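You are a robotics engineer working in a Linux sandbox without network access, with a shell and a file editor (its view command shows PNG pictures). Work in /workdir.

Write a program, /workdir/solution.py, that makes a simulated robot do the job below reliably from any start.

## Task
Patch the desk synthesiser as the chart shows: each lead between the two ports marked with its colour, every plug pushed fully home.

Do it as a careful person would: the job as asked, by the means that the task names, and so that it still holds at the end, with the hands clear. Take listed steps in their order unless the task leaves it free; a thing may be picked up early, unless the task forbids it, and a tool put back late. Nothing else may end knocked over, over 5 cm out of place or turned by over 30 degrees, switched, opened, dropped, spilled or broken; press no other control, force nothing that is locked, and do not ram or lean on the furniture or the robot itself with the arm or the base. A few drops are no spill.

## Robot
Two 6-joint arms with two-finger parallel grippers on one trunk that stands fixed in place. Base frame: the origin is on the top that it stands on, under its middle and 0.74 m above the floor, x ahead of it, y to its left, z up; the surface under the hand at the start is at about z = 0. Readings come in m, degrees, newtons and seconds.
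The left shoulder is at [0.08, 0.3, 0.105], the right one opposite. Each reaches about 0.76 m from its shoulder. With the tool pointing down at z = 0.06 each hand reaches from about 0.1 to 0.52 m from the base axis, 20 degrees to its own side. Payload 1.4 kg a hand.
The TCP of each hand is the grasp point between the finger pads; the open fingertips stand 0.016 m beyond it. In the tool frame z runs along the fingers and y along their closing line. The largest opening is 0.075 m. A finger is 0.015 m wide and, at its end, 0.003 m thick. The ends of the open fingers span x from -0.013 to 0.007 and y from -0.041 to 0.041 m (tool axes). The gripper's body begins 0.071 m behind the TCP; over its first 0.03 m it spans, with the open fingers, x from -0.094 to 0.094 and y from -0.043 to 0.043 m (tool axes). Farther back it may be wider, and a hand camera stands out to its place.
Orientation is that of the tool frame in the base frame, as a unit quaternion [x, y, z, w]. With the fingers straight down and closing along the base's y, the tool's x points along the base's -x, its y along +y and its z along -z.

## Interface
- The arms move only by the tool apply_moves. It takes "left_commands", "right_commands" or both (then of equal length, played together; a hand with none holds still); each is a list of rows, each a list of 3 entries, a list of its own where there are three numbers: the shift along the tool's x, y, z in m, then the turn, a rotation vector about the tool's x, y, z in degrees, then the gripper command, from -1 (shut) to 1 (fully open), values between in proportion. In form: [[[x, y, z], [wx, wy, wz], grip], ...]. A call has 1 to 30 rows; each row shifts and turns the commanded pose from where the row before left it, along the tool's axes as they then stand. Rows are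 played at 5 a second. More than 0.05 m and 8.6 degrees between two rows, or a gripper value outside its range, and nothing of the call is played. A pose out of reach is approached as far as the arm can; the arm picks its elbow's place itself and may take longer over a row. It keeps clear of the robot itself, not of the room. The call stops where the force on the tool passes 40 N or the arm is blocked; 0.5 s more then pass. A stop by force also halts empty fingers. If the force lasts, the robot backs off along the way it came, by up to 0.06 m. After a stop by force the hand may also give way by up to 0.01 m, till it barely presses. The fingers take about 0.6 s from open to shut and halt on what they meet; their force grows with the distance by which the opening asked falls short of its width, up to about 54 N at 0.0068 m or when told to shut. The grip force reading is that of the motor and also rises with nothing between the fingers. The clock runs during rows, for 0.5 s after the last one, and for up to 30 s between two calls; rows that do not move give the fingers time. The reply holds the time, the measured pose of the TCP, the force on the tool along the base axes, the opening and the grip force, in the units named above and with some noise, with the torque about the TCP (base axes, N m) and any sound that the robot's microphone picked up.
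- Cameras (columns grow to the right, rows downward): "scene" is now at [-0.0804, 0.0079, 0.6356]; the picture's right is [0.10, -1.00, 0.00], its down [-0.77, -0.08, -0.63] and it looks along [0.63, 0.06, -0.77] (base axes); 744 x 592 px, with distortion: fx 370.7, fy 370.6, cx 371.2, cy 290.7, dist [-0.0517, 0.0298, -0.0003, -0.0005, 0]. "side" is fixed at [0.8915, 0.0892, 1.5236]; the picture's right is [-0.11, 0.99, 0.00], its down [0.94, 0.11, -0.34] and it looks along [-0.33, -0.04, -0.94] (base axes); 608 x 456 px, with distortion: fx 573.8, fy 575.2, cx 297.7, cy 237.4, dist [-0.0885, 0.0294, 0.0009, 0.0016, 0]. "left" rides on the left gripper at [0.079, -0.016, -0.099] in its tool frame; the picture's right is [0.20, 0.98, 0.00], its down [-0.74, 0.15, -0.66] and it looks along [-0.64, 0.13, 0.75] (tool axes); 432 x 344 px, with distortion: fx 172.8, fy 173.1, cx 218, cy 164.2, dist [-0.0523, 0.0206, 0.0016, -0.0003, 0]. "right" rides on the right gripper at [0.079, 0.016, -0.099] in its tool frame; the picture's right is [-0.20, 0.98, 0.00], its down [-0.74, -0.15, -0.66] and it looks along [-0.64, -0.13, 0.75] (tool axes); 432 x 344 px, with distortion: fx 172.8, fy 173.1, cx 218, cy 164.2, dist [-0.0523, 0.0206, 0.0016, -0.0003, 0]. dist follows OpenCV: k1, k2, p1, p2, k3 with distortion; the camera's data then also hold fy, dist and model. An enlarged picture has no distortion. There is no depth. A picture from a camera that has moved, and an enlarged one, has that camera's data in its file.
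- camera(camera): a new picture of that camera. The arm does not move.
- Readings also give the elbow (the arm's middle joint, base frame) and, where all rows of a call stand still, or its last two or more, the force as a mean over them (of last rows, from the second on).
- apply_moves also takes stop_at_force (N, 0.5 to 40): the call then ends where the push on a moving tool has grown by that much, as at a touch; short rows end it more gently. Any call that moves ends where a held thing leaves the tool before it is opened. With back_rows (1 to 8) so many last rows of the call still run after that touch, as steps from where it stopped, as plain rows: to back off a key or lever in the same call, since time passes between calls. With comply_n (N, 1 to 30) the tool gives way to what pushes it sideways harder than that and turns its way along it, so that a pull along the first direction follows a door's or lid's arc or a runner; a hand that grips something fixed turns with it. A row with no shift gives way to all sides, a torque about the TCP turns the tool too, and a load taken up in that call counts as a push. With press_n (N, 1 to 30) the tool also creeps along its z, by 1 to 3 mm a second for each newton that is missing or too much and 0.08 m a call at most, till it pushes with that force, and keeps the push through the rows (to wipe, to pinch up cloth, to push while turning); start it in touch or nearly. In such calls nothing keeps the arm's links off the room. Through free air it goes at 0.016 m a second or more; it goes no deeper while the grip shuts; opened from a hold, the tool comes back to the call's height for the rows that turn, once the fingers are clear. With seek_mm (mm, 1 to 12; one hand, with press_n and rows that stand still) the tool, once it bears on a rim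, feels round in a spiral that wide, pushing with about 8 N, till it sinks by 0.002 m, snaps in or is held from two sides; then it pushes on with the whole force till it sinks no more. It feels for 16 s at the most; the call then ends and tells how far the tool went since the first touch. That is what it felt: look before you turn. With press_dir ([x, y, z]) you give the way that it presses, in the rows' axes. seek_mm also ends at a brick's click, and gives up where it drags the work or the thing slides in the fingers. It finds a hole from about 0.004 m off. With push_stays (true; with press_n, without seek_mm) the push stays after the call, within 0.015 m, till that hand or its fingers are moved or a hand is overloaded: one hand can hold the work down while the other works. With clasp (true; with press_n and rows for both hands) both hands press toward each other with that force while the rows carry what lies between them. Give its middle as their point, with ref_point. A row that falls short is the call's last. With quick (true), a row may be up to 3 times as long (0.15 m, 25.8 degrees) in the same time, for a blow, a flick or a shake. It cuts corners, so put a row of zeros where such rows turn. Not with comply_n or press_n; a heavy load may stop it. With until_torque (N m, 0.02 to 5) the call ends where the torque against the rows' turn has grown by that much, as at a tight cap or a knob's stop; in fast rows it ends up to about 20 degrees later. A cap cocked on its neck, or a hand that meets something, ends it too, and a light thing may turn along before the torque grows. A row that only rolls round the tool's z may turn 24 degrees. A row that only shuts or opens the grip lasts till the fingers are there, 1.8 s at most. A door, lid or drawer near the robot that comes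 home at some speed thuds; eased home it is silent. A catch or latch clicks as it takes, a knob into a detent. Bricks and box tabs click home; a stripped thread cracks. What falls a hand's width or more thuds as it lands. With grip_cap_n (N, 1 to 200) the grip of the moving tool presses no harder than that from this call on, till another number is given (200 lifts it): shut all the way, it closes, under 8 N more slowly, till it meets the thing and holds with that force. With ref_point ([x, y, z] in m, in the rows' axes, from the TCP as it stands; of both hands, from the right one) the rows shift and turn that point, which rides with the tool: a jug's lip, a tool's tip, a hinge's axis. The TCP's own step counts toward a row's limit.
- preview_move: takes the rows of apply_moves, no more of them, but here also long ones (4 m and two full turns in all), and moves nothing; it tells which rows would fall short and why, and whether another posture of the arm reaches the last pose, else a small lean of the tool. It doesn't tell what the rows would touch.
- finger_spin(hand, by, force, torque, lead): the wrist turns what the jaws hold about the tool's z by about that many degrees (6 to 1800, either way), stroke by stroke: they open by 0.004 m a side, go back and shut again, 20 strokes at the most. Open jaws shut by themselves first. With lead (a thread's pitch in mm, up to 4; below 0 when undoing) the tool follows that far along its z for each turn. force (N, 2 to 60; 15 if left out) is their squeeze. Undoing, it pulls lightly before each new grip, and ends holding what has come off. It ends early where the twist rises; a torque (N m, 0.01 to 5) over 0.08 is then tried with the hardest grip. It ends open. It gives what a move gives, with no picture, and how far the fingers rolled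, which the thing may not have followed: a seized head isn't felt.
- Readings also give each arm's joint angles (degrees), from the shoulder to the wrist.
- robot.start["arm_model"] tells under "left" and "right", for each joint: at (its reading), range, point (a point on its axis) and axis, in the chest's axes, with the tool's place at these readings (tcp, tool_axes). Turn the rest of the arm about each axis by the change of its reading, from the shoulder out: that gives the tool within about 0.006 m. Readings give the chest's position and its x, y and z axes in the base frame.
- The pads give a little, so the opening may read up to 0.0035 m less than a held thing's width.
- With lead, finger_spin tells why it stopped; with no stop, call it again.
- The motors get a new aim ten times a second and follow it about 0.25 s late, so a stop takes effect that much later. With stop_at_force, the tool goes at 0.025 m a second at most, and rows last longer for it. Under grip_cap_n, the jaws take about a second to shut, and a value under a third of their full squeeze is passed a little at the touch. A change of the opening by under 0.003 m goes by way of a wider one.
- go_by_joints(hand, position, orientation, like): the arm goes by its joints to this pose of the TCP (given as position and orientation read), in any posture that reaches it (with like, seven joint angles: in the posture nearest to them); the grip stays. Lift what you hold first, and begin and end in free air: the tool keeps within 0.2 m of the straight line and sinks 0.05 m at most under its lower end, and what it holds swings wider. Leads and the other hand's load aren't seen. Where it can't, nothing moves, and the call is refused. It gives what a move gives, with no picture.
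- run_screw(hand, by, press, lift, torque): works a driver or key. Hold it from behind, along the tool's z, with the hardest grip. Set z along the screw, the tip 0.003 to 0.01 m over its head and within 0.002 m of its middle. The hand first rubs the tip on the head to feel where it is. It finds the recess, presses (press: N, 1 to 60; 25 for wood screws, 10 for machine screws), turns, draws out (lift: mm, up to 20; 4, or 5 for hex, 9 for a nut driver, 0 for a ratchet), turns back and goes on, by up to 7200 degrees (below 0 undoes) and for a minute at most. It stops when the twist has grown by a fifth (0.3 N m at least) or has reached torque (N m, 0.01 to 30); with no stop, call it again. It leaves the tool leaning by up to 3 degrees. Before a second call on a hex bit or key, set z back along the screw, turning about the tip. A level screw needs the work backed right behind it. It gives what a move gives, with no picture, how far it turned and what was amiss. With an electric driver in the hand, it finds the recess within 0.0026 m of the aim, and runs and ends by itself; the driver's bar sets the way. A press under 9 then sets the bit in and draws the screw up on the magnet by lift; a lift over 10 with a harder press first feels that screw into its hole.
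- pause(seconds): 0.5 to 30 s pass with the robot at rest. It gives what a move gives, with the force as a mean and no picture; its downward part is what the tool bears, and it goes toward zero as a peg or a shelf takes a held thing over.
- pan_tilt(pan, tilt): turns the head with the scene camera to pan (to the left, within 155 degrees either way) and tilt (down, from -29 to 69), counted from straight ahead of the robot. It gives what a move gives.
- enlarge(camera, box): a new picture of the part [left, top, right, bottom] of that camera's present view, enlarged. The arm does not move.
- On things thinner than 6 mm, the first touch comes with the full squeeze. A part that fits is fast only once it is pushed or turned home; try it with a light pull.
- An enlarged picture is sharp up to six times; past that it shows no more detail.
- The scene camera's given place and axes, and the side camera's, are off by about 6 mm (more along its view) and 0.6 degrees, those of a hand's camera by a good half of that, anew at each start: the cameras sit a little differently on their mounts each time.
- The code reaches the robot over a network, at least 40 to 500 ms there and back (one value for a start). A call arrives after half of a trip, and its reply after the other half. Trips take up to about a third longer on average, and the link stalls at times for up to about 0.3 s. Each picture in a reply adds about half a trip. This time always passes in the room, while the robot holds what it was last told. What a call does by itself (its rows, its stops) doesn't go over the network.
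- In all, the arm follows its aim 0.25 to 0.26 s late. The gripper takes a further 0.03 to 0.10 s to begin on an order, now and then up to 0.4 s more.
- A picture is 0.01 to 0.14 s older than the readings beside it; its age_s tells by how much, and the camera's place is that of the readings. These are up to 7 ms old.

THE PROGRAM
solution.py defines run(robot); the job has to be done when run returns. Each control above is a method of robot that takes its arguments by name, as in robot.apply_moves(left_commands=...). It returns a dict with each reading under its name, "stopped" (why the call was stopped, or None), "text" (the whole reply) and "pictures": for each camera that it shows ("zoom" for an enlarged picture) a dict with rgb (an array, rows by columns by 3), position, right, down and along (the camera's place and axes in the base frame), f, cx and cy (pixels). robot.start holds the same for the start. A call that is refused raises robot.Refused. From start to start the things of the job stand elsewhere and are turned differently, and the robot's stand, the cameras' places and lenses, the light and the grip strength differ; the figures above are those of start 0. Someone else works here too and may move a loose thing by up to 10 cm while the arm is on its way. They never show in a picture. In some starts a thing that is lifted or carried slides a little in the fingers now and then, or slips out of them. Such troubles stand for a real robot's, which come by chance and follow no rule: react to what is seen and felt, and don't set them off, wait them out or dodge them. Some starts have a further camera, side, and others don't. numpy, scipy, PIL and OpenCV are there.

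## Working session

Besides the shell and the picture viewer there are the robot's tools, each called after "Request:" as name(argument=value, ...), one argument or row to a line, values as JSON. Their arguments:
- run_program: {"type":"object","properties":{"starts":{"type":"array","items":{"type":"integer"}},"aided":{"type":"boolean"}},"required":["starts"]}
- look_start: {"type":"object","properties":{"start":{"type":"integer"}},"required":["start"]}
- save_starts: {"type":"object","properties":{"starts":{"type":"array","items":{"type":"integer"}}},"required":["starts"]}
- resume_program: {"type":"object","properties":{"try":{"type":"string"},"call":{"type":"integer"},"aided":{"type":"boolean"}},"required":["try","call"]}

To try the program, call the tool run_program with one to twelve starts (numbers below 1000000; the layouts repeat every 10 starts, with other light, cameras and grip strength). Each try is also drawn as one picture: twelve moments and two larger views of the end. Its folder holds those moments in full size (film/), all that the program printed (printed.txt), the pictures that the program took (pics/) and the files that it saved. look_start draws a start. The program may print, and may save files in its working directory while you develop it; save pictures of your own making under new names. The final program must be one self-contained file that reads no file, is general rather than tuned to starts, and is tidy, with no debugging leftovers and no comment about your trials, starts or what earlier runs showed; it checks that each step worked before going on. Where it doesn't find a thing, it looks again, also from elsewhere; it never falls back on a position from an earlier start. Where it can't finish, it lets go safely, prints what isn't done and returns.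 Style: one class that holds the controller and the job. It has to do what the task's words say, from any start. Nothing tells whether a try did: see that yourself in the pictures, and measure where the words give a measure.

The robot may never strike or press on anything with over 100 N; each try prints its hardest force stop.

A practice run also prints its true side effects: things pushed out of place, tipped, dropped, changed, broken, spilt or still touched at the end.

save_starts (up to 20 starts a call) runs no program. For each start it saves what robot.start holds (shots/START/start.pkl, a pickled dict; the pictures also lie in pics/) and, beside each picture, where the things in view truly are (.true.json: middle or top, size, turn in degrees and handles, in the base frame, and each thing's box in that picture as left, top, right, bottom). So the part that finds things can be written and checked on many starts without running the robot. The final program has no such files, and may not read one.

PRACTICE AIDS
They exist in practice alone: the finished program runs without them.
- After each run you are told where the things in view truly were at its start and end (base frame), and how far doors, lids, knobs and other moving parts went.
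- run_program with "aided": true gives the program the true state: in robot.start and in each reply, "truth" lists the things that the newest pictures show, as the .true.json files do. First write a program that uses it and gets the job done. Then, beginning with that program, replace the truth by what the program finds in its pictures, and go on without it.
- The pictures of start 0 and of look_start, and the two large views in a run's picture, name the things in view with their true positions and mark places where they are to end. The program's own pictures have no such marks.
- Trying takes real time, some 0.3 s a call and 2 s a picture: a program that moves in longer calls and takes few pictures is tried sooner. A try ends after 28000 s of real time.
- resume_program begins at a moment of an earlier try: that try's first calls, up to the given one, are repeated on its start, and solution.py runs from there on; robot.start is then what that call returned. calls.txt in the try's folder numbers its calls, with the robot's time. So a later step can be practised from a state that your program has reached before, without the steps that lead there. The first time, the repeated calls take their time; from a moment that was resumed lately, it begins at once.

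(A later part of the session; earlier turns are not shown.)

```bash
cd /workdir && cat src/h_job.py src/f_steps.py
```

```text
    # The job

    def pick(self, ends):
        """Takes up the plug of a lead that is next in turn; a standing one is the easiest to take."""
        self.track_panel()
        choices = [plug for plug in ends if plug.port is not None and (plug.mate.port is None or not plug.home)]
        if not choices:
            self.survey(ends)
            choices = [plug for plug in ends if plug.point is not None]
        if not choices:
            raise Setback(f"the {ends[0].colour} lead was not found")
        plug = min(choices, key=lambda plug: self.plan(plug).cost)
        plan = self.take(plug)
        plug.pushes += plug.port == plug.goal
        if plug.mate.port is not None and plug.port == plug.goal and plug.pushes < 2:
            self.push(plan.arm, self.hole(plug.goal) + plan.drift)
            self.let_go(plan.arm)
            self.inspect(plug)
        else:
            self.lift(plan.arm)

    def meeting_spot(self):
        """Where a plug is to hang: over the panel, and where both upper arms pass the chart."""
        return np.array([0.385, self.chart[1, 3], PANEL_Z + ALOFT + 0.045])

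    def share(self, arm):
        """Lets the mate of the held plug hang, for the other hand to take it."""
        arm.grasp.offers += 1
        self.hang(arm, self.meeting_spot())
        self.catch(self.other(arm), arm.held.mate, self.meeting_spot())
        self.sight_held(self.other(arm))

    def line_up(self):
        """Brings both held plugs upright side by side, the one that has to go farthest over its port; returns its arm."""
        lower, upper = sorted(self.arms.values(), key=lambda arm: self.tip(arm)[2])
        self.hover(upper, self.tip(lower) + 0.12 * upper.side * Y)
        first = min(self.arms.values(), key=lambda arm: arm.side * PORTS[arm.held.goal, 1])
        shift = self.hole(self.port_for(first)) - self.tip(first)
        for arm in sorted(self.arms.values(), key=lambda arm: -arm.side * shift[1]):
            self.hover(arm, self.tip(arm) + shift)
        return first

    def insert(self, arm):
        """Puts the held plug home, or else part of the way into a port for this or the other hand to take it anew."""
        plug = arm.held
        self.sight_held(arm)
        hole = self.enter(arm, self.port_for(arm))
        self.push(arm, hole)
        if not plug.home and self.regrip(arm, hole):
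            if plug.port != plug.goal:
                return self.lift(arm)
            self.push(arm, hole)
        self.let_go(arm)
        self.inspect(plug)

    def advance(self, ends):
        """Does the next step with a lead, whichever that is for what the hands hold."""
        holding = [arm for arm in self.arms.values() if arm.held]
        awkward = [arm for arm in holding if not self.usable(arm)]
        if not holding:
            self.pick(ends)
        elif len(holding) == 2 and awkward:
            self.hand_over(awkward[0], self.other(awkward[0]), self.meeting_spot())
        elif len(holding) == 2:
            self.insert(self.line_up())
        elif holding[0].held.mate.port is None and holding[0].grasp.offers < 4:
            self.share(holding[0])
        elif awkward:
            self.set_down(holding[0])
        else:
            self.insert(holding[0])

    def recover(self, ends):
        """After a setback, notes which plugs are lost, raises those still held and draws the other hands back."""
        for arm in self.arms.values():
            if arm.held and self.opening(arm) < 0.009:
                arm.held.point = None if arm.held.port is None else arm.held.point
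                arm.held = None
        for arm in self.arms.values():
            with contextlib.suppress(Setback):
                if not arm.held or arm.held.port is not None:
                    self.let_go(arm)
                elif self.tip(arm)[2] < ALOFT:
                    self.rise(arm, self.raised(arm, self.tool(arm), 0, PANEL_Z + self.headroom(arm.held) - self.tip(arm)[2]))
        for plug in ends:
            if plug.port is not None:
                self.inspect(plug)

    def patch(self, colour):
        """Works at one lead till both its plugs are home, or else lays it down."""
        ends, setbacks = [plug for plug in self.plugs if plug.colour == colour], 0
        for _ in range(40):
            if setbacks > 7 or all(plug.home for plug in ends):
                break
            try:
                self.advance(ends)
            except Setback as setback:
                self.note(setback)
                setbacks += 1
                self.recover(ends)
        for arm in self.arms.values():
            if arm.held:
                with contextlib.suppress(Setback):
                    self.set_down(arm)
                with contextlib.suppress(Setback):
                    self.let_go(arm)

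    def note(self, setback):
        print(f"Setback: {setback}.")

    def work(self):
        """Patches all leads, looks them over and mends what is amiss; says what remains undone."""
        try:
            self.prepare()
            for _ in range(3):
                for colour in self.lead_order():
                    self.patch(colour)
                self.track_panel()
                for plug in self.plugs:
                    if plug.port is not None:
                        self.inspect(plug)
                if all(plug.home for plug in self.plugs):
                    break
        except (Setback, self.robot.Refused) as setback:
            self.note(setback)
        undone = sorted({plug.colour for plug in self.plugs if not plug.home}) if self.plugs else list(COLOURS)
        print(f"Not patched: {', '.join(undone)}." if undone else "All leads are patched.")


def run(robot):
    Patcher(robot).work()
    # Getting ready

    def viewpoints(self, arm, targets):
        """Safe postures that show the hand's camera most of the targets past the shut fingers.

        Returns their joints, the camera's place from the targets' middle, and the share that shows.
        """
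        joints = self.random.uniform([-75, -16, 22, -60, -82, -112], [75, 60, 120, 82, 82, 112], (60000, 6)) * DEG
        tools = self.chain(arm, joints + arm.errors[:6])[0]
        cameras = tools @ arm.mount
        local = (targets - cameras[:, None, :3, 3]) @ cameras[:, :3, :3]
        across, down = np.moveaxis(local[..., :2] / np.maximum(local[..., 2:], 1e-3), -1, 0)
        fingers = (down > -0.33) & (abs(across) < 0.3 + 0.55 * down + 0.3 * (down > 0.3))
        share = ((abs(across) < 1.2) & (abs(down) < 0.93) & ~fingers).mean(1)
        able = share > 0.5
        if not self.wanted:
            able &= -arm.side * joints[:, 0] < 20 * DEG
        able[able] = (self.clearance(arm, joints[able], 0.01) > 0.045) & (self.brush(arm, joints[able]) == 0)
        if not able.any():
            raise Setback(f"the {arm.hand} hand finds no place to look from")
        return joints[able], cameras[able, :3, 3] - targets.mean(0), share[able]

    def calibrate(self, arm):
        """Looks at the panel from unlike postures to learn where the hand truly is."""
        options, eyes, share = self.viewpoints(arm, out_of(self.synth, PORTS))
        options = options[(share > 0.85) & (norm(eyes) < 0.33) & (unit(eyes)[:, 2] > 0.45)]
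        visited = [self.joints(arm)]
        while len(arm.sightings) < 7:
            if len(visited) > 14 or not len(options):
                raise Setback(f"the {arm.hand} hand's camera does not make out the panel")
            visited.append(options[np.argmax(norm((options[:, None] - visited) * [2, 2, 1, 1, 1, 1]).min(1))])
            self.travel(arm, visited[-1])
            view = self.look(arm.hand, out_of(self.synth, PORTS), 0.03)
            if len(arm.sightings) < 4:
                seen = self.search_panel(view, self.synth, 0.05, np.arange(-8, 9, 2) * DEG)
                view.frame = self.synth @ np.linalg.inv(seen) @ view.frame
            if self.register(view, 0.01) >= 4 and self.register(view) >= 10:
                self.learn_errors(arm, view)

    def study_chart(self):
        """Reads the chart, which stands between the arms and faces away from the head."""
        targets = out_of(self.chart, grid([-0.22, -0.155, -0.09], np.linspace(-0.23, 0.11, 7), [0]).reshape(-1, 3))
        for attempt in range(8):
            arm = self.arms["right" if attempt % 2 else "left"]
            with contextlib.suppress(Setback):
                options, eyes, share = self.viewpoints(arm, targets)
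                self.travel(arm, options[np.argmax(3 * share + unit(eyes) @ SHEET_AXES[:, 2])])
                self.read_chart(self.look(arm.hand, targets))
            self.rest(arm)
            if self.wanted:
                return self.trace_chart()
        raise Setback("the chart could not be read")

    def prepare(self):
        self.find_panel()
        for arm in self.arms.values():
            arm.grip = -0.9
            self.rest(arm)
        for arm in self.arms.values():
            self.calibrate(arm)
            self.rest(arm)
        self.study_chart()
        for colour in self.wanted:
            ends = [SimpleNamespace(colour=colour, point=None, axis=None, port=None, goal=None, home=False, pushes=0)
                    for _ in range(2)]
            ends[0].mate, ends[1].mate = ends[::-1]
            self.plugs += ends

    # Finding the leads

    def survey(self, loose):
        """Looks for the plugs of a loose lead till one is found that a hand can take."""
        found = []
        for guesses in self.search_rounds(loose[0].colour):
            self.spot_plugs(loose[0].colour, guesses, found)
            for plug, fit in itertools.zip_longest(loose, found):
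                plug.point, plug.axis = (fit.point, fit.axis) if fit else (None, None)
            if any(np.isfinite(self.plan(plug).cost) for plug in loose[:len(found)]):
                break

    def search_rounds(self, colour):
        """Guesses at loose plugs: in the head camera's view, then in the hands' views."""
        middles = [np.array([0.4, y, MAT_Z + BODY_RADIUS]) for y in (-0.44, 0, 0.44)]
        self.overview = self.overview or [self.look("scene", middle, 0.24) for middle in middles]
        yield [guess for view, middle in zip(self.overview, middles) for guess in self.likely_plugs(view, colour, middle, 0.3)]
        patches = [out_of(self.synth, np.array(place)) for place in
                   ([0.11, -0.09, -0.04], [0.11, 0.09, -0.04], [-0.02, 0, 0], [-0.02, -0.28, -0.04], [-0.02, 0.28, -0.04])]
        patches = [np.array([x, y, 0.01]) for x in (0.2, 0.42, 0.02) for y in (0.53, -0.53)] + patches
        known = [plug.point for plug in self.plugs if plug.colour == colour and plug.point is not None]
        if known:
            patches = [patch for patch in sorted(patches, key=lambda patch: norm(patch - known[0])) if norm(patch - known[0]) < 0.5]
        for patch in patches:
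            arm = self.arms["left" if patch[1] > self.synth[1, 3] - 0.01 else "right"]
            with contextlib.suppress(Setback):
                options, eyes, share = self.viewpoints(arm, patch + grid([-0.1, 0, 0.1], [-0.1, 0, 0.1], [0]).reshape(-1, 3))
                cost = 10 * norm(eyes - [0.02, 0, 0.25]) - 5 * share + 0.3 * norm(options - self.joints(arm))
                self.reach(arm, options[cost.argmin()], 0.004)
                yield self.likely_plugs(self.look(arm.hand, patch, 0.2), colour, patch, 0.2)

    def close_views(self, arm, target, radius=0.05):
        return [self.look(camera, target, radius) for camera in (arm.hand, "scene")]

    def refit(self, views, plug):
        """Fits a loose plug anew in close views, near where it was thought to be."""
        def place(tries):
            axes = unit(axis + tries[:, 3:])
            return middle + tries[:, :3] + axes * BODY / 2, axes

        middle, axis, middles = self.middle(plug), plug.axis, []
        for view, spread in zip(views, ((0.005, 0.15), (0.003, 0.04))):
            point, axis = self.scatter_fit([view], plug.colour, place, np.repeat(spread, 3))
            middle = point - axis * BODY / 2
            middles.append(middle)
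        fit = self.edge_fit(views, plug.colour, point, axis, (), middles[0] - middle, 0.002)
        return self.rested(views, plug.colour, fit, 0.002)

    def seek_hanging(self, views, plug, spot):
        """Looks for a plug that hangs anywhere near the spot: in the head's view, then along its lines of sight."""
        def best_tilts(view):
            axes = turn(unit((spot - view.frame[:3, 3]) * [1, 1, 0]), np.arange(-24, 25, 8) * DEG) @ -Z
            scores = np.array([self.hanging_scores(view, plug.colour, points, axis, 0.0025) for axis in axes])
            return scores.max(0), axes[scores.argmax(0)]

        points = spot + grid([0], np.arange(-0.15, 0.15, 0.003), np.arange(-0.11, 0.16, 0.006)).reshape(-1, 3)
        points = points[np.argsort(-best_tilts(views[1])[0])[:12], None] + np.arange(-2, 3)[:, None] * 0.008 * Z
        points = points + np.arange(-0.16, 0.16, 0.0035)[:, None, None, None] * unit(points - views[1].frame[:3, 3])
        points = points[points[..., 2] > spot[2] - 0.04]
        (near, near_axes), (far, far_axes) = map(best_tilts, views)
        best = np.argmax(near * far)
        plug.point, plug.axis = points[best], unit(near_axes[best] + far_axes[best] + Z)
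        return near[best] > 0.08 and far[best] > 0.04

    def spot_hanging(self, views, plug):
        """Fits a hanging plug anew near where it was; gives nothing if the hand's camera does not show it there."""
        points = plug.point + 0.0015 * grid(np.arange(-12, 13), np.arange(-12, 13), np.arange(-9, 10))
        near = self.hanging_scores(views[0], plug.colour, points, plug.axis, 0.0014)
        far = self.plug_scores(views[1], plug.colour, points, plug.axis, 0.0011).mean(-1)
        best = np.unravel_index(np.argmax(near ** 0.5 * (0.2 + maximum_filter(far, 4))), near.shape)
        other = points.reshape(-1, 3)[np.argmax(far * np.exp(-(norm(points - points[best]) / 0.012) ** 2))]
        ties = [(station, Y, other[1] + station * plug.axis[1], 0.0007) for station in (SHAFT, -BODY)]
        if near[best] > 0.025:
            return self.edge_fit(views, plug.colour, other, plug.axis, ties, points[best] - other, 0.002)

    def gauge(self, plug):
        """How far the plug's shoulder stands above its port, and how well it shows there: 0 if the port is empty."""
        view = self.look("scene", self.hole(plug.port) + 0.02 * Z, 0.08)
        self.register(view)
        heights = np.arange(-0.002, SHAFT - 0.005, 0.00025)
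        scores = self.plug_scores(view, plug.colour, self.hole(plug.port) + heights[:, None] * Z, -Z, 0.0007)
        scores = np.delete(scores, np.r_[SHAFT_SIDES, TIP], 1).mean(1)
        empty = (norm(self.match_marks(view, self.synth, 0.002, 0.8)[0] - PORTS[plug.port]) < 0.001).any()
        return heights[scores.argmax()], 0 if empty else scores.max()

    def inspect(self, plug):
        """Checks by sight that a plug stands in its port, and how deep; a poor view does not gainsay its snap."""
        height, score = self.gauge(plug)
        if score < (0.01 if plug.home else 0.12):
            plug.point, plug.port, plug.home = None, None, False
        elif not plug.home or score > 0.33 and height > 0.003:
            plug.point = self.hole(plug.port) + height * Z
            plug.home = plug.port == plug.goal and score > 0.33 and height < 0.001
```

```bash
cd /workdir && python3 lg.py 035 | cut -c1-420; cat lg.py; cat dev.py
```

```text
start30 t 1556 r 3256 
  blue 45T 58C 79Er3 121R (F3 12.0 .37) 130El13 179T 195El10 
  green 243T 255C 280H 286C 319El3 <342 ['stopped in row 1 (left hand): the arm was blocked; the commanded pose> <344 ['heard: snap', 'stopped in row 6 (left hand): the arm was blocked; the> <346 ['stopped in row 7 (left hand): the arm was blocked; the commanded pose> 368Er1 
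  yellow 417T 430C 450Er8 <472 ['stopped in row 1 (right hand): the arm was blocked; the commanded pos> 492El9 
  red 541T 554C 584El6 <654 ['stopped in row 1 (left hand): the arm was blocked; the commanded pose> <664 ['heard: snap', 'stopped in row 10 (left hand): the arm was blocked; th> <666 ['stopped in row 10 (left hand): the arm was blocked; the commanded pos> 688Er5 
  white 769T 780C 796H 802C 835Er2 858R 878Er7 930El14 
  orange 986T 999C 1029El12 1084Er2 all [#1140 t1570 r3298]
start31 t 1241 r 2789 
  blue 45T 58C 88Er3 109R (F3 11.8 .36) 118El13 160T 175El10 
  green 229T 240C 256H 262C 305El3 <328 ['stopped in row 1 (left hand): the arm was blocked; the commanded pose> 350Er1 
  yellow 421T 434C 465Er0 488R (F0 12.2 .61) 506El9 560T <561 ['the left upper arm leant on something, up to 4 N']> 580El8 <621 ['heard: snap', 'stopped in row 1 (left hand): the arm was blocked; the> <624 ['stopped in row 1 (left hand): the arm was blocked; the commanded pose> 
  red 648T 661C 691El6 746Er5 
  white 791T 805C 829Er0 848R (F0 11.5 .54) 866El14 909T 928El7 
  orange 1001T 1014C 1038El12 1084Er2 all [#1132 t1252 r2828]
start32 t 2238 r 4993 
  blue 45T 58!SLIP 73T 86C 112Er4 133R 147Er10 188El13 193stir 
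  green 242T 253C 269H 275C 305El3 <338 ['stopped in row 1 (left hand): the arm was blocked; the commanded pose> 360Er1 
  yellow 412T 425!SLIP 449T 462C 489Er8 494stir 546El9 
  red 596T 609C 636El6 <671 ['heard: snap', 'stopped in row 10 (left hand): the arm was blocked; th> <673 ['stopped in row 10 (left hand): the arm was blocked; the commanded pos> 695Er5 
  white 744T 758C 788Er2 813R 835Er7 882El14 889!left arm fell short: stopped in row 1 (left hand): the held thing left the tool; the c 905T <921 ['stopped in row 1 (right hand): the arm was blocked; the commanded pos> <923 ['heard: pop']> 932C 957H 963C 985H 991C 1010H 1016C 1035H 1041C 1063H 1069C 1091H 1097C 1113H 1119C 1143H 1149C 1181H 1187C 1209H 1215C 1244H 1250C 1272H 1278C 1306H 1312C 1338H 1344C 1376H 1382C
  orange 1464T 1477!SLIP 1501T 1514C 1537El12 1542stir 1597Er2 RuntimeError: late
start33 t 1755 r 3693 
  blue 45T 58C 85Er3 106R (F3 12.0 .33) 115El13 192T 208El10 
  green 265T 279C 300El3 <325 ['stopped in row 1 (left hand): the arm was blocked; the commanded pose> 347Er1 
  yellow 394T 407C 434Er8 453R (F8 3.5 .67) 471El9 514T 538El8 543stir 
  red 601T 612C 646El6 <677 ['heard: snap', 'stopped in row 1 (left hand): the arm was blocked; the> <679 ['stopped in row 7 (left hand): the arm was blocked; the commanded pose> 701Er5 
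  white 808!notfound 877!notfound 904T 919C 944Er2 960R 984Er7 1013R (F7 11.5 .43) 1031El14 1096T 
  orange 1139T 1152C 1176El12 1220Er2 (T10 0.0 .18) all [#1271 t1770 r3731]
start34 t 1539 r 1993 
  blue 45T 58C 78Er4 103R 116Er10 151El13 
  green 198T <211 ['heard: thud, thud']> 213!SLIP 253!notfound 293!notfound 333!notfound 379!notfound 427!notfound 473!notfound 521!notfound 
  yellow 537T 550C 577Er8 <613 ['stopped in row 1 (right hand): the arm was blocked; the commanded pos> 635El9 
  red 683T <696 ['heard: thud, thud, thud']> 698!SLIP 738!notfound 780!notfound 820!notfound RuntimeError: enough
start35 t 1515 r 3373 
  blue 45T 58C 88Er6 107R (F6 11.2 .62) 116El13 171T 188El10 
  green 242T 253C 269H 275C 305El12 327R 347El3 396Er1 
  yellow 444T 457C 484Er2 504R 525Er8 593El9 
  red 641T 654C 696El12 724R 744El6 802Er5 
  white 852T 865C 881H 887C 913Er0 935R 955Er7 997El14 
  orange 1051T 1064C 1089El12 1135Er2 (T7 -1.0 .28) all [#1188 t1528 r3514]
start36 t 2498 r 4989 
  blue 45T 61C 91Er4 134R 147Er10 182El13 
  green 231T <246 ['heard: thud, thud']> 248!SLIP 260T 286C 302H 308C 331H 337C 366H 372C 395H 401C 424H 430C 453H 459C 482H 488C 511H 517C 540H 546C 572H 578C 601H 607C 634El3 <656 ['stopped in row 2 (left hand): the arm was blocked; the commanded pose> <662 ['heard: snap', 'stopped in row 8 (left hand): the arm was blocked (upp> <664 ['stopped in row 9 (left hand): the arm was blocked (hand on something > 686Er0 74
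  yellow 823T 836C 863Er8 <918 ['stopped in row 1 (right hand): the arm was blocked; the commanded pos> 938El9 
  red 985T 998C 1031El6 <1083 ['stopped in row 1 (left hand): the arm was blocked; the commanded pos> <1087 ['heard: snap', 'stopped in row 7 (left hand): the arm was blocked; th> <1089 ['stopped in row 8 (left hand): the arm was blocked; the commanded pos> 1111Er5 
  white 1158T <1173 ['heard: thud, thud, thud']> 1175!SLIP 1269!notfound 1313T 1316!gone 1350T 1353!gone 1456!notfound 1522T 1525!gone 1631!notfound 1726!notfound 
  orange 1738T 1751C 1789El12 1832Er2 RuntimeError: late
start37 t 1318 r 2797 
  blue 45T 58C 82Er4 103R 118Er10 152El13 
  green 197T 211C 235El3 <259 ['stopped in row 1 (left hand): the arm was blocked; the commanded pose> 281Er1 
  yellow 341T 354C 387Er8 <425 ['stopped in row 1 (right hand): the arm was blocked; the commanded pos> 447El9 
  red 496T 509C 536El6 <573 ['heard: snap', 'stopped in row 1 (left hand): the arm was blocked; the> <575 ['stopped in row 7 (left hand): the arm was blocked; the commanded pose> 597Er5 
  white 652T 665C 681H 687C 714Er2 765R 785Er7 829El14 
  orange 876T 889C 918El12 961Er2 all [#1018 t1332 r2841]
start38 t 1923 r 4535 
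  blue 45T 58C 82Er4 111R 127Er10 167El13 
  green 233T 246C 262H 268C 299El9 326R (F9 10.5 .55) 344Er1 388T <389 ['the right upper arm leant on something, up to 18 N']> 408Er3 
  yellow 457T 470C <497 ['heard: thud']> 499!SLIP 505C 539H 545C 573Er2 638R 659Er8 <692 ['stopped in row 1 (right hand): the arm was blocked; the commanded pos> 712El9 
  red 758T 771C 815El6 <847 ['heard: snap', 'stopped in row 1 (left hand): the arm was blocked; the> <849 ['stopped in row 8 (left hand): the arm was blocked; the commanded pose> <870 ['heard: thud']> 872!SLIP 880T <896 ['heard: pop']> <899 ['the right upper arm leant on something, up to 16 N']> 903C 930El6 <972 ['heard: snap', 'stopped in row 1 (left hand): the arm was blocked; the> <974 ['stopped in row 7 (left han
  white 1053T 1067C 1107Er2 1127R 1151Er7 1217El14 
  orange 1301T 1314C 1338El12 1364R 1395Er2 all [#1450 t1938 r4574]
start40 t 1701 r 3713 
  blue 45T 61C 92Er3 122R (F3 11.2 .36) 131El13 185T 201El10 
  green 252T 264C 290H 296C 323El3 <371 ['stopped in row 2 (left hand): the arm was blocked; the commanded pose> <375 ['heard: snap', 'stopped in row 7 (left hand): the arm was blocked; the> <377 ['stopped in row 8 (left hand): the arm was blocked; the commanded pose> 399Er1 
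  yellow 451T 464C 512Er8 <538 ['stopped in row 1 (right hand): the arm was blocked; the commanded pos> 560El9 
  red 609T 622C 652El6 <676 ['heard: snap', 'stopped in row 1 (left hand): the arm was blocked; the> <678 ['stopped in row 7 (left hand): the arm was blocked; the commanded pose> 700Er5 
  white 747T 758C 814!notstill 818C 837H 843C 873Er0 905R 927Er7 970El14 
  orange 1017T 1030C 1059El12 1103Er2 (T10 -0.2 .29) all [#1160 t1717 r3756]
start41 t 819 r 1829 
  blue 45T 58C 85Er0 107R (F0 12.5 .52) 116El13 167T 182El10 
  green 239T 252C 268H 274C 315El3 <337 ['heard: snap', 'stopped in row 2 (left hand): the arm was blocked; the> <339 ['stopped in row 7 (left hand): the arm was blocked; the commanded pose> 361Er1 
  yellow 406T 419C 469!notstill 473C 523!notstill 527C 577!notstill ValueError: zero-size array to reduction operation maximum which has no identity
start45 t 1508 r 3266 
  blue 49T 65C 86Er3 111R (F3 10.8 .53) 120El13 163T <164 ['the left upper arm leant on something, up to 24 N']> <174 ['stopped in row 1 (left hand): the arm was blocked (upper arm on somet> 179El10 
  green 234T 247C 262H 268C 309El12 328R 349El3 392Er1 
  yellow 465T 478C 507Er8 544R 576El9 
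  red 623T 636C 659El12 680R 701El6 744Er5 
  white 792T 803C 819H 825C 854Er0 878R 899Er7 957El14 
  orange 1012T 1028C 1052El12 1104Er2 (T8 0.0 .23) all [#1160 t1522 r3311]
"""one-line story of each try"""
import sys,glob,re
short={'does not go into its port':'noentry','does not keep still':'notstill','is not between the fingers':'missed','does not show':'noshow','is no longer where it was':'gone','sits too askew in the fingers':'askew','lies where no hand can take it':'notake','has slipped from':'SLIP','ports do not show':'nopanel','was not found':'notfound','come out':'stuck'}
for d in sorted(glob.glob(f'runs/{sys.argv[1]}'+('' if '_' in sys.argv[1] else '*')),key=lambda d:int(d.split('start')[-1])):
    out=[]; L=open(d+'/log.txt').read().split('\n'); lastt=''; col=''
    for l in L:
        m=re.match(r'\[#(\d+) t(\d+) r(\d+)\] (\w+) ?(.*)',l)
        if m:
            k=m[4]; last=m
            if k=='advance' and m[5]!=col: col=m[5]; out.append('\n  '+col)
            if k=='take': out.append('%sT'%m[1])
            elif k=='enter': out.append('%sE%s%s'%(m[1],m[5][0],m[5].split()[1]))
            elif k in('catch','hand_over','set_down','regrip'): out.append(m[1]+k[0].upper())
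            elif k=='stir': out.append(m[1]+k)
            elif k=='MOVED': out.append(m[1]+'M'+re.sub(r'\.? +',',',m[5]))
            elif k=='SETBACK': out.append('%s!%s'%(m[1],next((v for s,v in short.items() if s in m[5]),m[5][4:90])))
        elif 'gauge' in l and 'File' not in l and 'self.' not in l:
            w=l.split()
            if w[4][0]=='F' or float(w[6])>1 or float(w[8])<.3: out.append('(%s%s %s %s)'%(w[4][0],w[3],w[6],w[8][1:]))
        elif 'TEXT' in l and "['heard: snap']" not in l:
            t=re.sub(r'\d+','',l)[:40]
            if t!=lastt: out.append('<%s>'%l.strip()[5:80])
            lastt=t
        elif re.match(r'\w*(Error|Refused)',l) or l.startswith('not done') or l.startswith('all '): out.append(l[:100])
    print(d[9:],'t',last[2],'r',last[3],' '.join(out))


import pickle as _pk, time as _time, os as _os, traceback as _tb
np.set_printoptions(precision=4,suppress=True,linewidth=250)
_log=open('log.txt','w'); _t0=_time.time()
def log(*a):
    _log.write(' '.join(str(x) for x in a)+'\n'); _log.flush()
_limit=[1e9]
class _Spy:
    def __init__(s,r): s.r=r; s.start=r.start; s.Refused=r.Refused; s.n=0; s.truth=None
    def __getattr__(s,k):
        def f(**kw):
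            if _time.time()-_t0>_limit[0]: raise RuntimeError('late')
            out=getattr(s.r,k)(**kw); s.n+=1
            if out.get('truth'): s.truth=out['truth']
            if k=='apply_moves':
                extra=[l for l in out['text'].split('\n') if l.strip() and not l.startswith(('left_','right_','chest','head','time','stops so far')) and 'allow a turn' not in l]
                if extra: log('      TEXT',s.n,extra)
            return out
        return f
def _truth(self,colour,near=None):
    t=[x for x in self.robot.truth or [] if x['name']==colour+' patch plug']
    if near is not None: t=sorted(t,key=lambda x:norm(np.array(x['centre'])-near))[:1]
    return [(list(map(float,x['centre'])),x.get('tilt')) for x in t]
def _wrap(name,after=None,before=None):
    f=getattr(Patcher,name,None)
    if f is None: return
    def g(self,*a,**k):
        if before: before(self,*a,**k)
        r=f(self,*a,**k)
        if after: after(self,r,*a,**k)
        return r
    setattr(Patcher,name,g)
def _short(x):
    if isinstance(x,list): return x[0].colour
    if hasattr(x,'hand'): return x.hand
    if hasattr(x,'mate'): return f'{x.colour}@{x.point} ax {None if x.axis is None else x.axis.round(2)} port {x.port}'
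    if isinstance(x,float): return round(x/DEG)
    return x
def _stamp(self): return '[#%d t%.0f r%.0f]'%(self.robot.n,self.reading['time'],_time.time()-_t0)
for _n in ('calibrate','study_chart','enter','seat','push','survey','hand_over','set_down','let_go','take','advance','hang','catch','hover','line_up','insert'):
    _wrap(_n,before=lambda self,*a,_n=_n,**k: log(_stamp(self),_n,*map(_short,a)))
def _looked(self,v,*a): v.n=self.robot.n; v.sig=int((v.rgb*255).round().astype(int).sum())
_wrap('look',_looked)
_wrap('register',lambda self,r,v,*a: log('      reg',v.n,r,(1000*((v.frame-v.f0)@[0,0,.125,1])[:3]).round(1)),lambda self,v,*a: setattr(v,'f0',v.frame))
_wrap('read_chart',lambda self,r,v: (log('chart',v.n,r,self.wanted,None if self.chart is None else (self.chart[:3,3],self.chart[0,1]/DEG)),_dump(self,'chart',[v],None)))
_os.makedirs('fits',exist_ok=True)
def _state(self): return {k:v for k,v in self.__dict__.items() if k not in('robot','reading','lenses','marks')}
def _dump(self,kind,views,args):
    vs=[SimpleNamespace(**{k:x for k,x in v.__dict__.items() if k not in('rgb','layers')}) for v in views]
    _dump.k=getattr(_dump,'k',0)+1
    _pk.dump((kind,vs,args,self.robot.truth,_state(self)),open('fits/%04d_%s_%d.pkl'%(self.robot.n,kind,_dump.k),'wb'))
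def _fit(f): return f'c {f.point-0.004*f.axis} ax {f.axis.round(2)} tilt {np.degrees(np.arccos(-f.axis[2])):.0f} dr {(f.drift*1000).round(1)} sc {f.body:.2f} {f.shaft:.2f}'
_depth=[0]
def _edge(self,f,views,colour,point,axis,ties=(),*a,**k):
    if not _depth[0]:
        log('      fit',[v.n for v in views],_fit(f),_truth(self,colour,f.point)); _dump(self,'fit',views,(colour,point,axis,ties,[f]))
_wrap('edge_fit',_edge)
def _spotted(self,f,view,colour,resting):
    _depth[0]=0; log('      ray',view.n,colour,_fit(f),_truth(self,colour,f.point)); _dump(self,'ray',[view],(colour,resting,[f]))
_wrap('fit_on_ray',_spotted,lambda *a: _depth.__setitem__(0,1))
def _refitted(self,f,views,plug):
    _depth[0]=0; log('      refit',[v.n for v in views],_fit(f),_truth(self,plug.colour,f.point)); _dump(self,'refit',views,(plug,[f]))
_wrap('refit',_refitted,lambda *a: _depth.__setitem__(0,1))
_wrap('plan',lambda self,r,plug: log('    plan',_short(plug),'goal',plug.goal,'->',r.arm.hand,'slant %.0f angle %.0f cost %.1f'%(r.slant/DEG,r.angle/DEG,r.cost)))
_wrap('gauge',lambda self,r,plug: log('    gauge',self.robot.n,plug.colour,plug.port,plug.home,'h %.1f sc %.2f'%(r[0]*1000,r[1]),_truth(self,plug.colour,plug.point)))
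_wrap('bear',lambda self,r,arm,goal,F: log('        bear',self.robot.n,F,'tip',(1000*(self.tip(arm)-PANEL_Z*Z)).round(1),'F',self.reading[arm.hand+'_ft_force']))
_wrap('sight_held',lambda self,r,arm,*a: log('      held',(1000*self.middle(arm.grasp)).round(1),'slant %.1f skew %.1f'%(np.arctan2(arm.grasp.axis[0],arm.grasp.axis[2])/DEG,arm.grasp.axis[1]/DEG),'' if not a else ('miss',(1000*(self.tip(arm)-r)).round(1)),'q',(self.joints(arm)/DEG).round()))
def _steered(self,r,arm,now,goal,*a):
    T=self.tool(arm); h=arm.hand
    log('        steer',self.robot.n,(1000*(goal-now)[:3,3]).round(1),'moved',(1000*(T-self._was)[:3,3]).round(1),'lag',((self.solve(arm,arm.command)-self.joints(arm))/DEG).round(1),'F',self.reading[h+'_ft_force'])
_wrap('steer',_steered,lambda self,arm,*a: setattr(self,'_was',self.tool(arm)))
_wrap('set_fingers',lambda self,r,arm,*a,**k: log('      fingers',self.robot.n,a,self.opening(arm),self.reading[arm.hand+'_grasp_force']))
def save(self,name):
    d=dict(self.__dict__); d.pop('robot'); _pk.dump(d,open(f'state_{name}.pkl','wb')); log(_stamp(self),'SAVED',name)
def restore(robot,path):
    P=Patcher.__new__(Patcher); P.__dict__.update(_pk.load(open(path,'rb'))); P.robot=_Spy(robot)
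    return upgrade(P)
Patcher.note=lambda self,s: log(_stamp(self),'SETBACK',s)
def _snap(self,*a):
    _snap.k=getattr(_snap,'k',0)+1; save(self,'%d'%self.robot.n)
_wrap('advance',before=_snap)

_os.makedirs('snaps',exist_ok=True)
def snap(self,tag,at=None,r=0.2):
    v=self.look('scene',self.synth[:3,3]+0.12*Z if at is None else at,r)
    cv2.imwrite('snaps/%04d_%s.jpg'%(self.robot.n,tag),(v.rgb[...,::-1]*255).astype('u1'))
def snapping(*names):
    for n in names: _wrap(n,lambda self,*a,n=n,**k: snap(self,n))
_wrap('dip',lambda self,r,*a: log('      dip',r))
_wrap('travel',lambda self,r,arm,goal: log('        travel',self.robot.n,arm.hand,(goal/DEG).round(),'span %.3f'%self.span(arm,self.tool(arm)),'open',self.opening(arm)))
def _hung(self,f,views,plug):
    _depth[0]=0; arm=self.arms[views[0].camera]; colour,spot=plug.colour,plug.point
    if not f: log('      hanging',[v.n for v in views],None); return
    log('      hanging',[v.n for v in views],_fit(f),_truth(self,colour,f.point),'off',(1000*(self.middle(f)+f.drift*[1,0,1]-out_of(self.tool(arm),PINCH))*[1,-arm.side,1]).round()); _dump(self,'hang',views,(colour,spot,[f]))
_wrap('spot_hanging',_hung,lambda *a: _depth.__setitem__(0,1))
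_fails=[0,2]
def _note(self,s):
    log(_stamp(self),'SETBACK',s); snap(self,'setback'); _fails[0]+=1
    if _fails[0]>=_fails[1]: raise RuntimeError('enough')
Patcher.note=_note
_wrap('glide',lambda self,r,arm,*a: log('        glide',self.robot.n,arm.hand[0],'z %.0f'%(1000*self.tool(arm)[2,3]),'lag',((self.solve(arm,arm.command)-self.solve(arm,self.read_pose(arm)))/DEG).round(1),'F',self.reading[arm.hand+'_ft_force'],'held' if arm.held else 'free'))
_wrap('seek_hanging',lambda self,r,views,plug,spot: (log('      seek',[v.n for v in views],r,(1000*(plug.point-spot)).round(),plug.axis.round(2),_truth(self,plug.colour,plug.point)),_dump(self,'seek',views,(plug.colour,spot,[SimpleNamespace(point=plug.point,axis=plug.axis)]))))
for _n in ('regrip','stir','lift','rise'):
    _wrap(_n,before=lambda self,*a,_n=_n,**k: log(_stamp(self),_n,a[0].hand))
def upgrade(P):
    for p in P.plugs: p.__dict__.setdefault('pushes',0)
    for a in P.arms.values():
        if hasattr(a,'grasp'): a.grasp.__dict__.setdefault('entries',[]); a.grasp.__dict__.setdefault('offers',0)
    return P
_wrap('panel_moved',lambda self,r: (log(_stamp(self),'MOVED',(1000*(self.synth-self.mat)[:2,3]).round(),'%.1f'%((self.synth-self.mat)[1,0]/DEG)),snap(self,'moved')) if r else 0)
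```

```bash
cd /workdir && diff <(cat src_v6/*.py) <(cat src/*.py) | grep '^<' | cut -c1-190
```

```text
<         leans = turn(unit(np.cross(tool[:3, 3] - arm.base, Z)), np.arange(0, 60, 2) * DEG)
<         aims = pose(tool[:3, 3], leans @ tool[:3, :3])
<         aim = aims[np.argmax((joints[:, 2] > JOINT_LOW[2] + 6 * DEG) & (joints[:, 3] < JOINT_HIGH[3]))]
<         swung = joints + np.arange(25)[:, None] * [arm.side * DEG, 0, 0, 0, 0, 0]
<         return swung[np.argmax(self.brush(arm, swung) < 0.004)]
<         return box_distance(into(self.chart, points), [-0.305, -0.21, -0.004], [0, 0.21, 0])
<         """How far the upper arm or the forearm would reach into the chart."""
<         links = self.chain(arm, joints + arm.errors[:6])[1] + arm.errors[9:12]
<         shares = np.linspace(0, 1, 14)[:, None]
<         points = np.concatenate([links[..., i:i + 1, :] * (1 - shares) + links[..., i + 1:i + 2, :] * shares
<                                  for i in (1, 2)], -2)
<         radii = np.tile(0.035 + 0.04 * (shares[:, 0] - 0.45) ** 2, 2)
<             if (fit.score > 0.42 and fit.body > (0.4 if COLOURS[colour] else 0.5)
<                     and all(norm(self.middle(fit) - self.middle(each)) > 0.012 for each in found)):
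<     def port_for(self, arm):
<         """The held plug's own port, or a free one where it is to be taken anew if this grip does not suit."""
<         plug = arm.held
<         costs = {port: min(self.onward(each, plug, port) for each in self.arms.values())
<                  for port in range(len(PORTS)) if port not in taken and norm(PORTS[port] - anchors).max() < SPAN}
<                 cost += np.where(STANDS, 10 * abs(SLANTS - 48 * DEG), 8)
<                 return
<             grasp = self.grasp_pose(plug.point + drift + 0.002 * Z * (plug.port is not None), plug.axis,
<                                     plan.slant, self.approaches(plug.axis, plan.angle))
<         self.settle(arm, grasp, 0.0015, 3)
<             self.play(arm, [np.r_[stoop, now[5]], np.r_[stoop, goal[5]], np.r_[now[0], goal[1:]]], 0.025)
<         aside = spot + [-0.02, 0.19 * giver.side, 0.16]
<         """Grips the plug that hangs near the spot; the hand lies flatter if it pushes the cable away."""
<             return self.grasp_pose(self.middle(plug) + [0, back * arm.side, -BODY / 2], -Z, np.array(lean), -arm.side * Y)
<                 across, ahead, up = (self.middle(plug) - out_of(self.tool(arm), PINCH)) * [1, -arm.side, 1]
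<                     lean = 58 * DEG + np.clip(-arm.side * plug.axis[1], -0.1, 0.4)
<         return np.array([0.4, np.clip(self.synth[1, 3] - 0.01, -0.03, 0.03), PANEL_Z + ALOFT + 0.045])
<         arm.grasp.offers = 0
<         self.arms["right"].held.goal, self.arms["left"].held.goal = sorted(self.wanted[arm.held.colour])
<         awkward = [arm for arm in holding if len(arm.grasp.entries) > 2 or not 0 < self.slant(arm) < 71 * DEG]
<         elif holding[0].held.mate.port is None and holding[0].grasp.offers < 3:
```

```bash
cd /workdir && cat off.py; cat ed.py; cat part.sh; ls runs/036_start50/*.pkl | tr '\n' ' ' | sed 's/runs\/036_start50\///g'; for s in 50 51 52 53 55 56 57 61 68; do echo == $s; grep -E "^    plan|\] enter|held \[" runs/036_start$s/log.txt | awk '/plan/{p=$0} /held/{h=$0} /enter/{print $1,$5,$6, substr(h,7,60)}' | tail -n 7; done
```

```text
"""offline helpers"""
import numpy as np, cv2, pickle, glob, json, time, os, tools
np.set_printoptions(precision=4,suppress=True,linewidth=170)
exec(''.join(open(f).read() for f in sorted(glob.glob('/workdir/src/[a-z]_*.py'))))
class Fake:
    def __init__(s,st): s.start=pickle.load(open(f'/workdir/shots/{st}/start.pkl','rb'))
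def mkview(P,cam,p,frame=None,hands=()):
    return SimpleNamespace(camera=cam,frame=P.camera_pose(p) if frame is None else frame,rgb=p['rgb'].astype('f4')/255,f=p['f'],centre=np.array([p['cx'],p['cy']]),layers={},hands=list(hands))
def draw(P,v,fits,size=300,half=0.05,at=None):
    c=project(v,fits[0].point if at is None else at); r=half*v.f/max(into(v.frame,fits[0].point if at is None else at)[2],.03); k=size/2/r
    M=np.array([[k,0,size/2-k*c[0]],[0,k,size/2-k*c[1]]])
    im=cv2.warpAffine((v.rgb[...,::-1]*255).astype('u1'),M,(size,size),flags=2)
    for f in fits:
        pl,_,_=P.outline(f.point,f.axis,v.frame[:3,3])
        for u,h in zip(project(v,pl),P.hidden(v,pl)):
            cv2.circle(im,tuple(np.clip((M@[*u,1]*16),-1e6,1e6).astype(int)),16,(255,255,0) if h else (255,0,255),-1,16,4)
    if fits and hasattr(fits[0],'body'): cv2.putText(im,'%.2f %.2f'%(fits[0].body,fits[0].shaft),(2,14),0,.5,(0,255,255))
    return im
_pics={}
def picture(run,v):
    if run not in _pics:
        _pics[run]=[(f[:-5]+'.png',json.load(open(f))) for f in sorted(glob.glob(run+'/pics/*zoom.json'))]
    c=[f for f,j in _pics[run] if abs(j['f']-v.f)<.06 and abs(j['cx']-v.centre[0])<.06 and abs(j['cy']-v.centre[1])<.06]
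    if len(c)>1 and hasattr(v,'sig'): c=[f for f in c if abs(int(cv2.imread(f).astype(int).sum())-v.sig)<50] or c
    return cv2.imread(c[-1])[...,::-1].astype('f4')/255
def load(f):
    kind,vs,args,truth,state=pickle.load(open(f,'rb')); P=Patcher.__new__(Patcher); P.__dict__.update(state)
    for v in vs: v.rgb=picture(f.split('/fits/')[0],v); v.layers={}
    return P,kind,vs,args,truth
def state(f):
    P=Patcher.__new__(Patcher); P.__dict__.update(pickle.load(open(f,'rb'))); return P
def put(P,arm,q,opening=None):
    T=P.chain(arm,q)[0]; arm.command=T; P.reading=dict(P.reading)
    P.reading[arm.hand+'_position']=T[:3,3]; P.reading[arm.hand+'_orientation']=Rotation.from_matrix(T[:3,:3]).as_quat()
    if opening is not None: P.reading[arm.hand+'_gripper_width']=opening
import re,glob
def rep(old,new,n=1):
    hits=[f for f in sorted(glob.glob('/workdir/src/[a-z]_*.py')) if old in open(f).read()]
    assert hits,('missing',old[:70])
    assert n==0 or sum(open(f).read().count(old) for f in hits)==n,('count',old[:70])
    for f in hits:
        s=open(f).read(); open(f,'w').write(s.replace(old,new))
def meth(name,new):
    """replace a whole method"""
    for f in sorted(glob.glob('/workdir/src/[a-z]_*.py')):
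        s=open(f).read()
        m=re.search(r'(    @staticmethod\n)?    def '+name+r'\(.*?(?=^    (def|@|#) ?|^def |\Z)',s,re.S|re.M)
        if m and (m.start()==0 or s[m.start()-1]=='\n'):
            open(f,'w').write(s[:m.start()]+(new.strip('\n')+'\n\n' if new.strip() else '')+s[m.end():]); return
    raise Exception('no '+name)
#!/bin/bash
# part.sh run from to [width]
awk -v a=$2 -v b=$3 '/^\[#/{n=substr($1,3)+0} n>=a && n<b' runs/$1/log.txt | grep -v -E "SAVED|advance" | sed -e 's/  */ /g' -e 's/array//g' -e 's/\[ /[/g' -e 's/ \]/]/g' | cut -c1-${4:-150}
state_1013.pkl state_1028.pkl state_1069.pkl state_1087.pkl state_1112.pkl state_112.pkl state_1152.pkl state_1197.pkl state_1214.pkl state_1285.pkl state_1305.pkl state_203.pkl state_219.pkl state_273.pkl state_287.pkl state_315.pkl state_321.pkl state_358.pkl state_43.pkl state_437.pkl state_484.pkl state_498.pkl state_525.pkl state_580.pkl state_61.pkl state_627.pkl state_670.pkl state_686.pkl state_725.pkl state_773.pkl state_80.pkl state_816.pkl state_832.pkl state_851.pkl state_857.pkl state_885.pkl state_927.pkl state_967.pkl state_prep.pkl == 50
[#929 left 12 held [ 0.4  0.4 10.1] slant 58.6 skew 0.1  q [-13.  18.  52.
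[#969 left 7 held [ 1.5  0.1 10.3] slant 39.7 skew -0.1  q [-13.   9.  66
[#1030 left 14 held [ 0.3  0.2 11.8] slant 46.2 skew 0.3  q [-36.  24.  52.
[#1117 left 11 held [-3.8  0.1 11.3] slant 56.7 skew 1.1  q [-12.  31.  33.
[#1154 right 4 held [-0.4  0.5 10.9] slant 58.2 skew 0.1  q [ 18.  31.  35.
[#1216 left 12 held [ 1.5 -0.1 11.5] slant 45.9 skew 0.2  q [-36.  24.  53.
[#1307 right 2 held [-4.2  0.4  9.8] slant 53.2 skew 0.9  q [ 34.  42.  33.
== 51
[#736 right 5 held [-1.5  0.8 11.2] slant 50.4 skew -0.7  q [ 17.   9.  60
[#862 right 0 held [-1.3  0.2 11.5] slant 57.7 skew -0.1  q [ 17.   6.  67
[#901 left 7 held [-2.4  0.3 13.2] slant 52.6 skew 0.3  q [-24.  18.  48.
[#982 left 14 held [ 1.1  0.5 11.4] slant 40.4 skew -0.2  q [-51.  29.  40
[#1068 left 2 held [-3.3  0.2 10.2] slant 53.0 skew 0.4  q [-38.  33.  27.
[#1127 right 0 held [-0.7  0.7  7.3] slant 58.2 skew -0.6  q [ -3.   1.  71
[#1188 left 12 held [ 1.3  0.7 14.7] slant 40.6 skew -0.1  q [-51.  30.  38
== 52
[#677 right 5 held [-2.5  0.3 13.2] slant 52.5 skew 0.3  q [ 17.  10.  59.
[#774 right 14 held [-1.9  0.2  7.6] slant 61.4 skew 0.4  q [ 37.  41.  28.
[#780 right 14 held [-2.3 -0.   8.5] slant 61.4 skew 0.7  q [ 39.  42.  26.
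[#786 right 14 held [-2.9 -0.   8.3] slant 61.3 skew 0.7  q [ 39.  42.  27.
[#984 left 7 held [-3.7  0.2 12.2] slant 52.6 skew 0.2  q [-44.   5.  41.
[#1252 left 11 held [-3.2 -0.1 13.5] slant 54.8 skew 0.3  q [-25.  25.  40.
[#1313 right 12 held [ 1.6  0.2 12.1] slant 58.1 skew 0.3  q [ 13.  17.  52.
== 53
[#1153 right 4 held [ 1.3  0.1 11.1] slant 61.9 skew 0.6  q [ -5.  22.  47.
[#1228 right 2 held [ 0.1  0.7 10.4] slant 39.9 skew -0.0  q [ 31.  28.  57
[#1369 right 0 held [-0.5  0.5 12.8] slant 40.0 skew -0.1  q [ 23.  40.  32
[#1425 right 2 held [ 1.3  0.3 11. ] slant 53.1 skew 0.3  q [ 30.  30.  58.
[#1530 left 12 held [-0.4  0.2  8. ] slant 39.3 skew 0.1  q [-41.  38.  32.
[#1571 left 12 held [-1.5 -0.3 11.6] slant 39.7 skew 0.0  q [-19.  43.  27.
[#1612 left 12 held [-1.  -0.1 10.5] slant 39.7 skew 1.4  q [  1.  44.  32.
== 55
[#886 right 4 held [-2.   0.2 11.1] slant 57.8 skew 0.5  q [  7.  19.  51.
[#927 left 7 held [ 2.2 -0.  11.8] slant 53.3 skew -0.6  q [-28.  23.  42
[#1004 left 14 held [ 2.  -0.3 12.8] slant 53.2 skew -0.4  q [-40.  38.  31
[#1100 left 2 held [-1.8 -0.3 13.1] slant 56.0 skew -0.3  q [-41.  33.  33
[#1106 left 2 held [-1.7 -0.4 13.1] slant 56.1 skew -0.1  q [-40.  38.  39
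[#1112 left 2 held [-1.1 -0.7 11.6] slant 56.5 skew 0.2  q [-40.  39.  38.
[#1201 right 12 held [-0.8  0.7 10.6] slant 57.4 skew -0.2  q [  38.    4.  
== 56
[#715 right 5 held [-3.8  0.5 12.3] slant 52.6 skew 0.0  q [ 16.  10.  58.
[#797 right 12 held [-2.5  0.3 15.5] slant 59.0 skew 0.8  q [ 44.  31.  35.
[#844 left 7 held [-2.8 -0.1 12.3] slant 52.5 skew -0.1  q [ 11.   2.  70
[#903 left 14 held [-2.2  0.  13.6] slant 46.1 skew -0.4  q [-20.  -5.  88
[#1027 left 11 held [-4.9 -0.5  9.6] slant 58.0 skew 0.7  q [-12.  32.  35.
[#1066 right 12 held [-0.4  0.4 12. ] slant 58.0 skew 0.3  q [ 18.  32.  31.
[#1225 right 2 held [-0.9  0.3 14.7] slant 50.9 skew 0.7  q [ 33.  41.  33.
== 57
[#1032 left 11 held [-0.2 -0.   9.3] slant 56.0 skew 0.6  q [-13.  29.  35.
[#1073 right 4 held [-2.  -0.  10.9] slant 58.1 skew -0.5  q [ 18.  30.  35
[#1145 right 2 held [-1.2  0.4 13.7] slant 48.8 skew 0.8  q [39. 40. 32. 70
[#1283 right 0 held [-0.   0.4 13.2] slant 46.5 skew 0.5  q [ 17.  33.  38.
[#1320 right 2 held [ 0.4  0.4 14. ] slant 40.3 skew 0.4  q [ 21.  15.  64.
[#1458 right 0 held [ 1.4  0.5 11.9] slant 39.9 skew 0.6  q [ 18.  33.  38.
[#1494 right 2 held [-0.1  0.4 14.9] slant 40.3 skew -0.2  q [ 21.  15.  63
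== 61
[#843 left 7 held [-3.1  0.1 12.7] slant 53.1 skew -0.5  q [-24.  19.  47
[#981 left 14 held [-0.4  0.2 18.2] slant 36.9 skew 0.5  q [-52.  29.  41.
[#1087 left 0 held [-2.9 -0.1 12.3] slant 55.5 skew -0.3  q [-34.  34.  33
[#1125 right 4 held [1.5 0.1 9.5] slant 60.7 skew -0.1  q [ -3.  20.  50.  
[#1200 right 2 held [-3.   0.  12.8] slant 40.0 skew -0.3  q [ 29.   3.  76
[#1265 left 12 held [-2.1 -0.1 13.3] slant 37.5 skew -1.3  q [-47.  37.  30
[#1294 left 12 held [-1.8 -0.1 11. ] slant 39.8 skew -0.8  q [-15.  28.  44
== 68
[#1077 right 7 held [5.  0.4 9.9] slant 48.9 skew -1.7  q [ 46.  36.  34.  
[#1205 right 7 held [-0.8  0.2 10.5] slant 38.0 skew -0.2  q [ 46.  33.  36
[#1318 left 11 held [-2.  -0.4  8.7] slant 52.0 skew 1.0  q [-13.  31.  33.
[#1355 right 12 held [-1.6  0.4 11.1] slant 55.6 skew -0.7  q [ 19.  31.  32
[#1489 right 0 held [-1.5  0.6 10.7] slant 58.8 skew -0.2  q [51. 22. 64. 3
[#1535 right 12 held [-0.3  0.6 12.7] slant 46.2 skew -0.7  q [ 19.   5.  74
[#1673 right 12 held [-0.3  0.8 12.7] slant 46.1 skew -0.5  q [ 46.  36.  36
```

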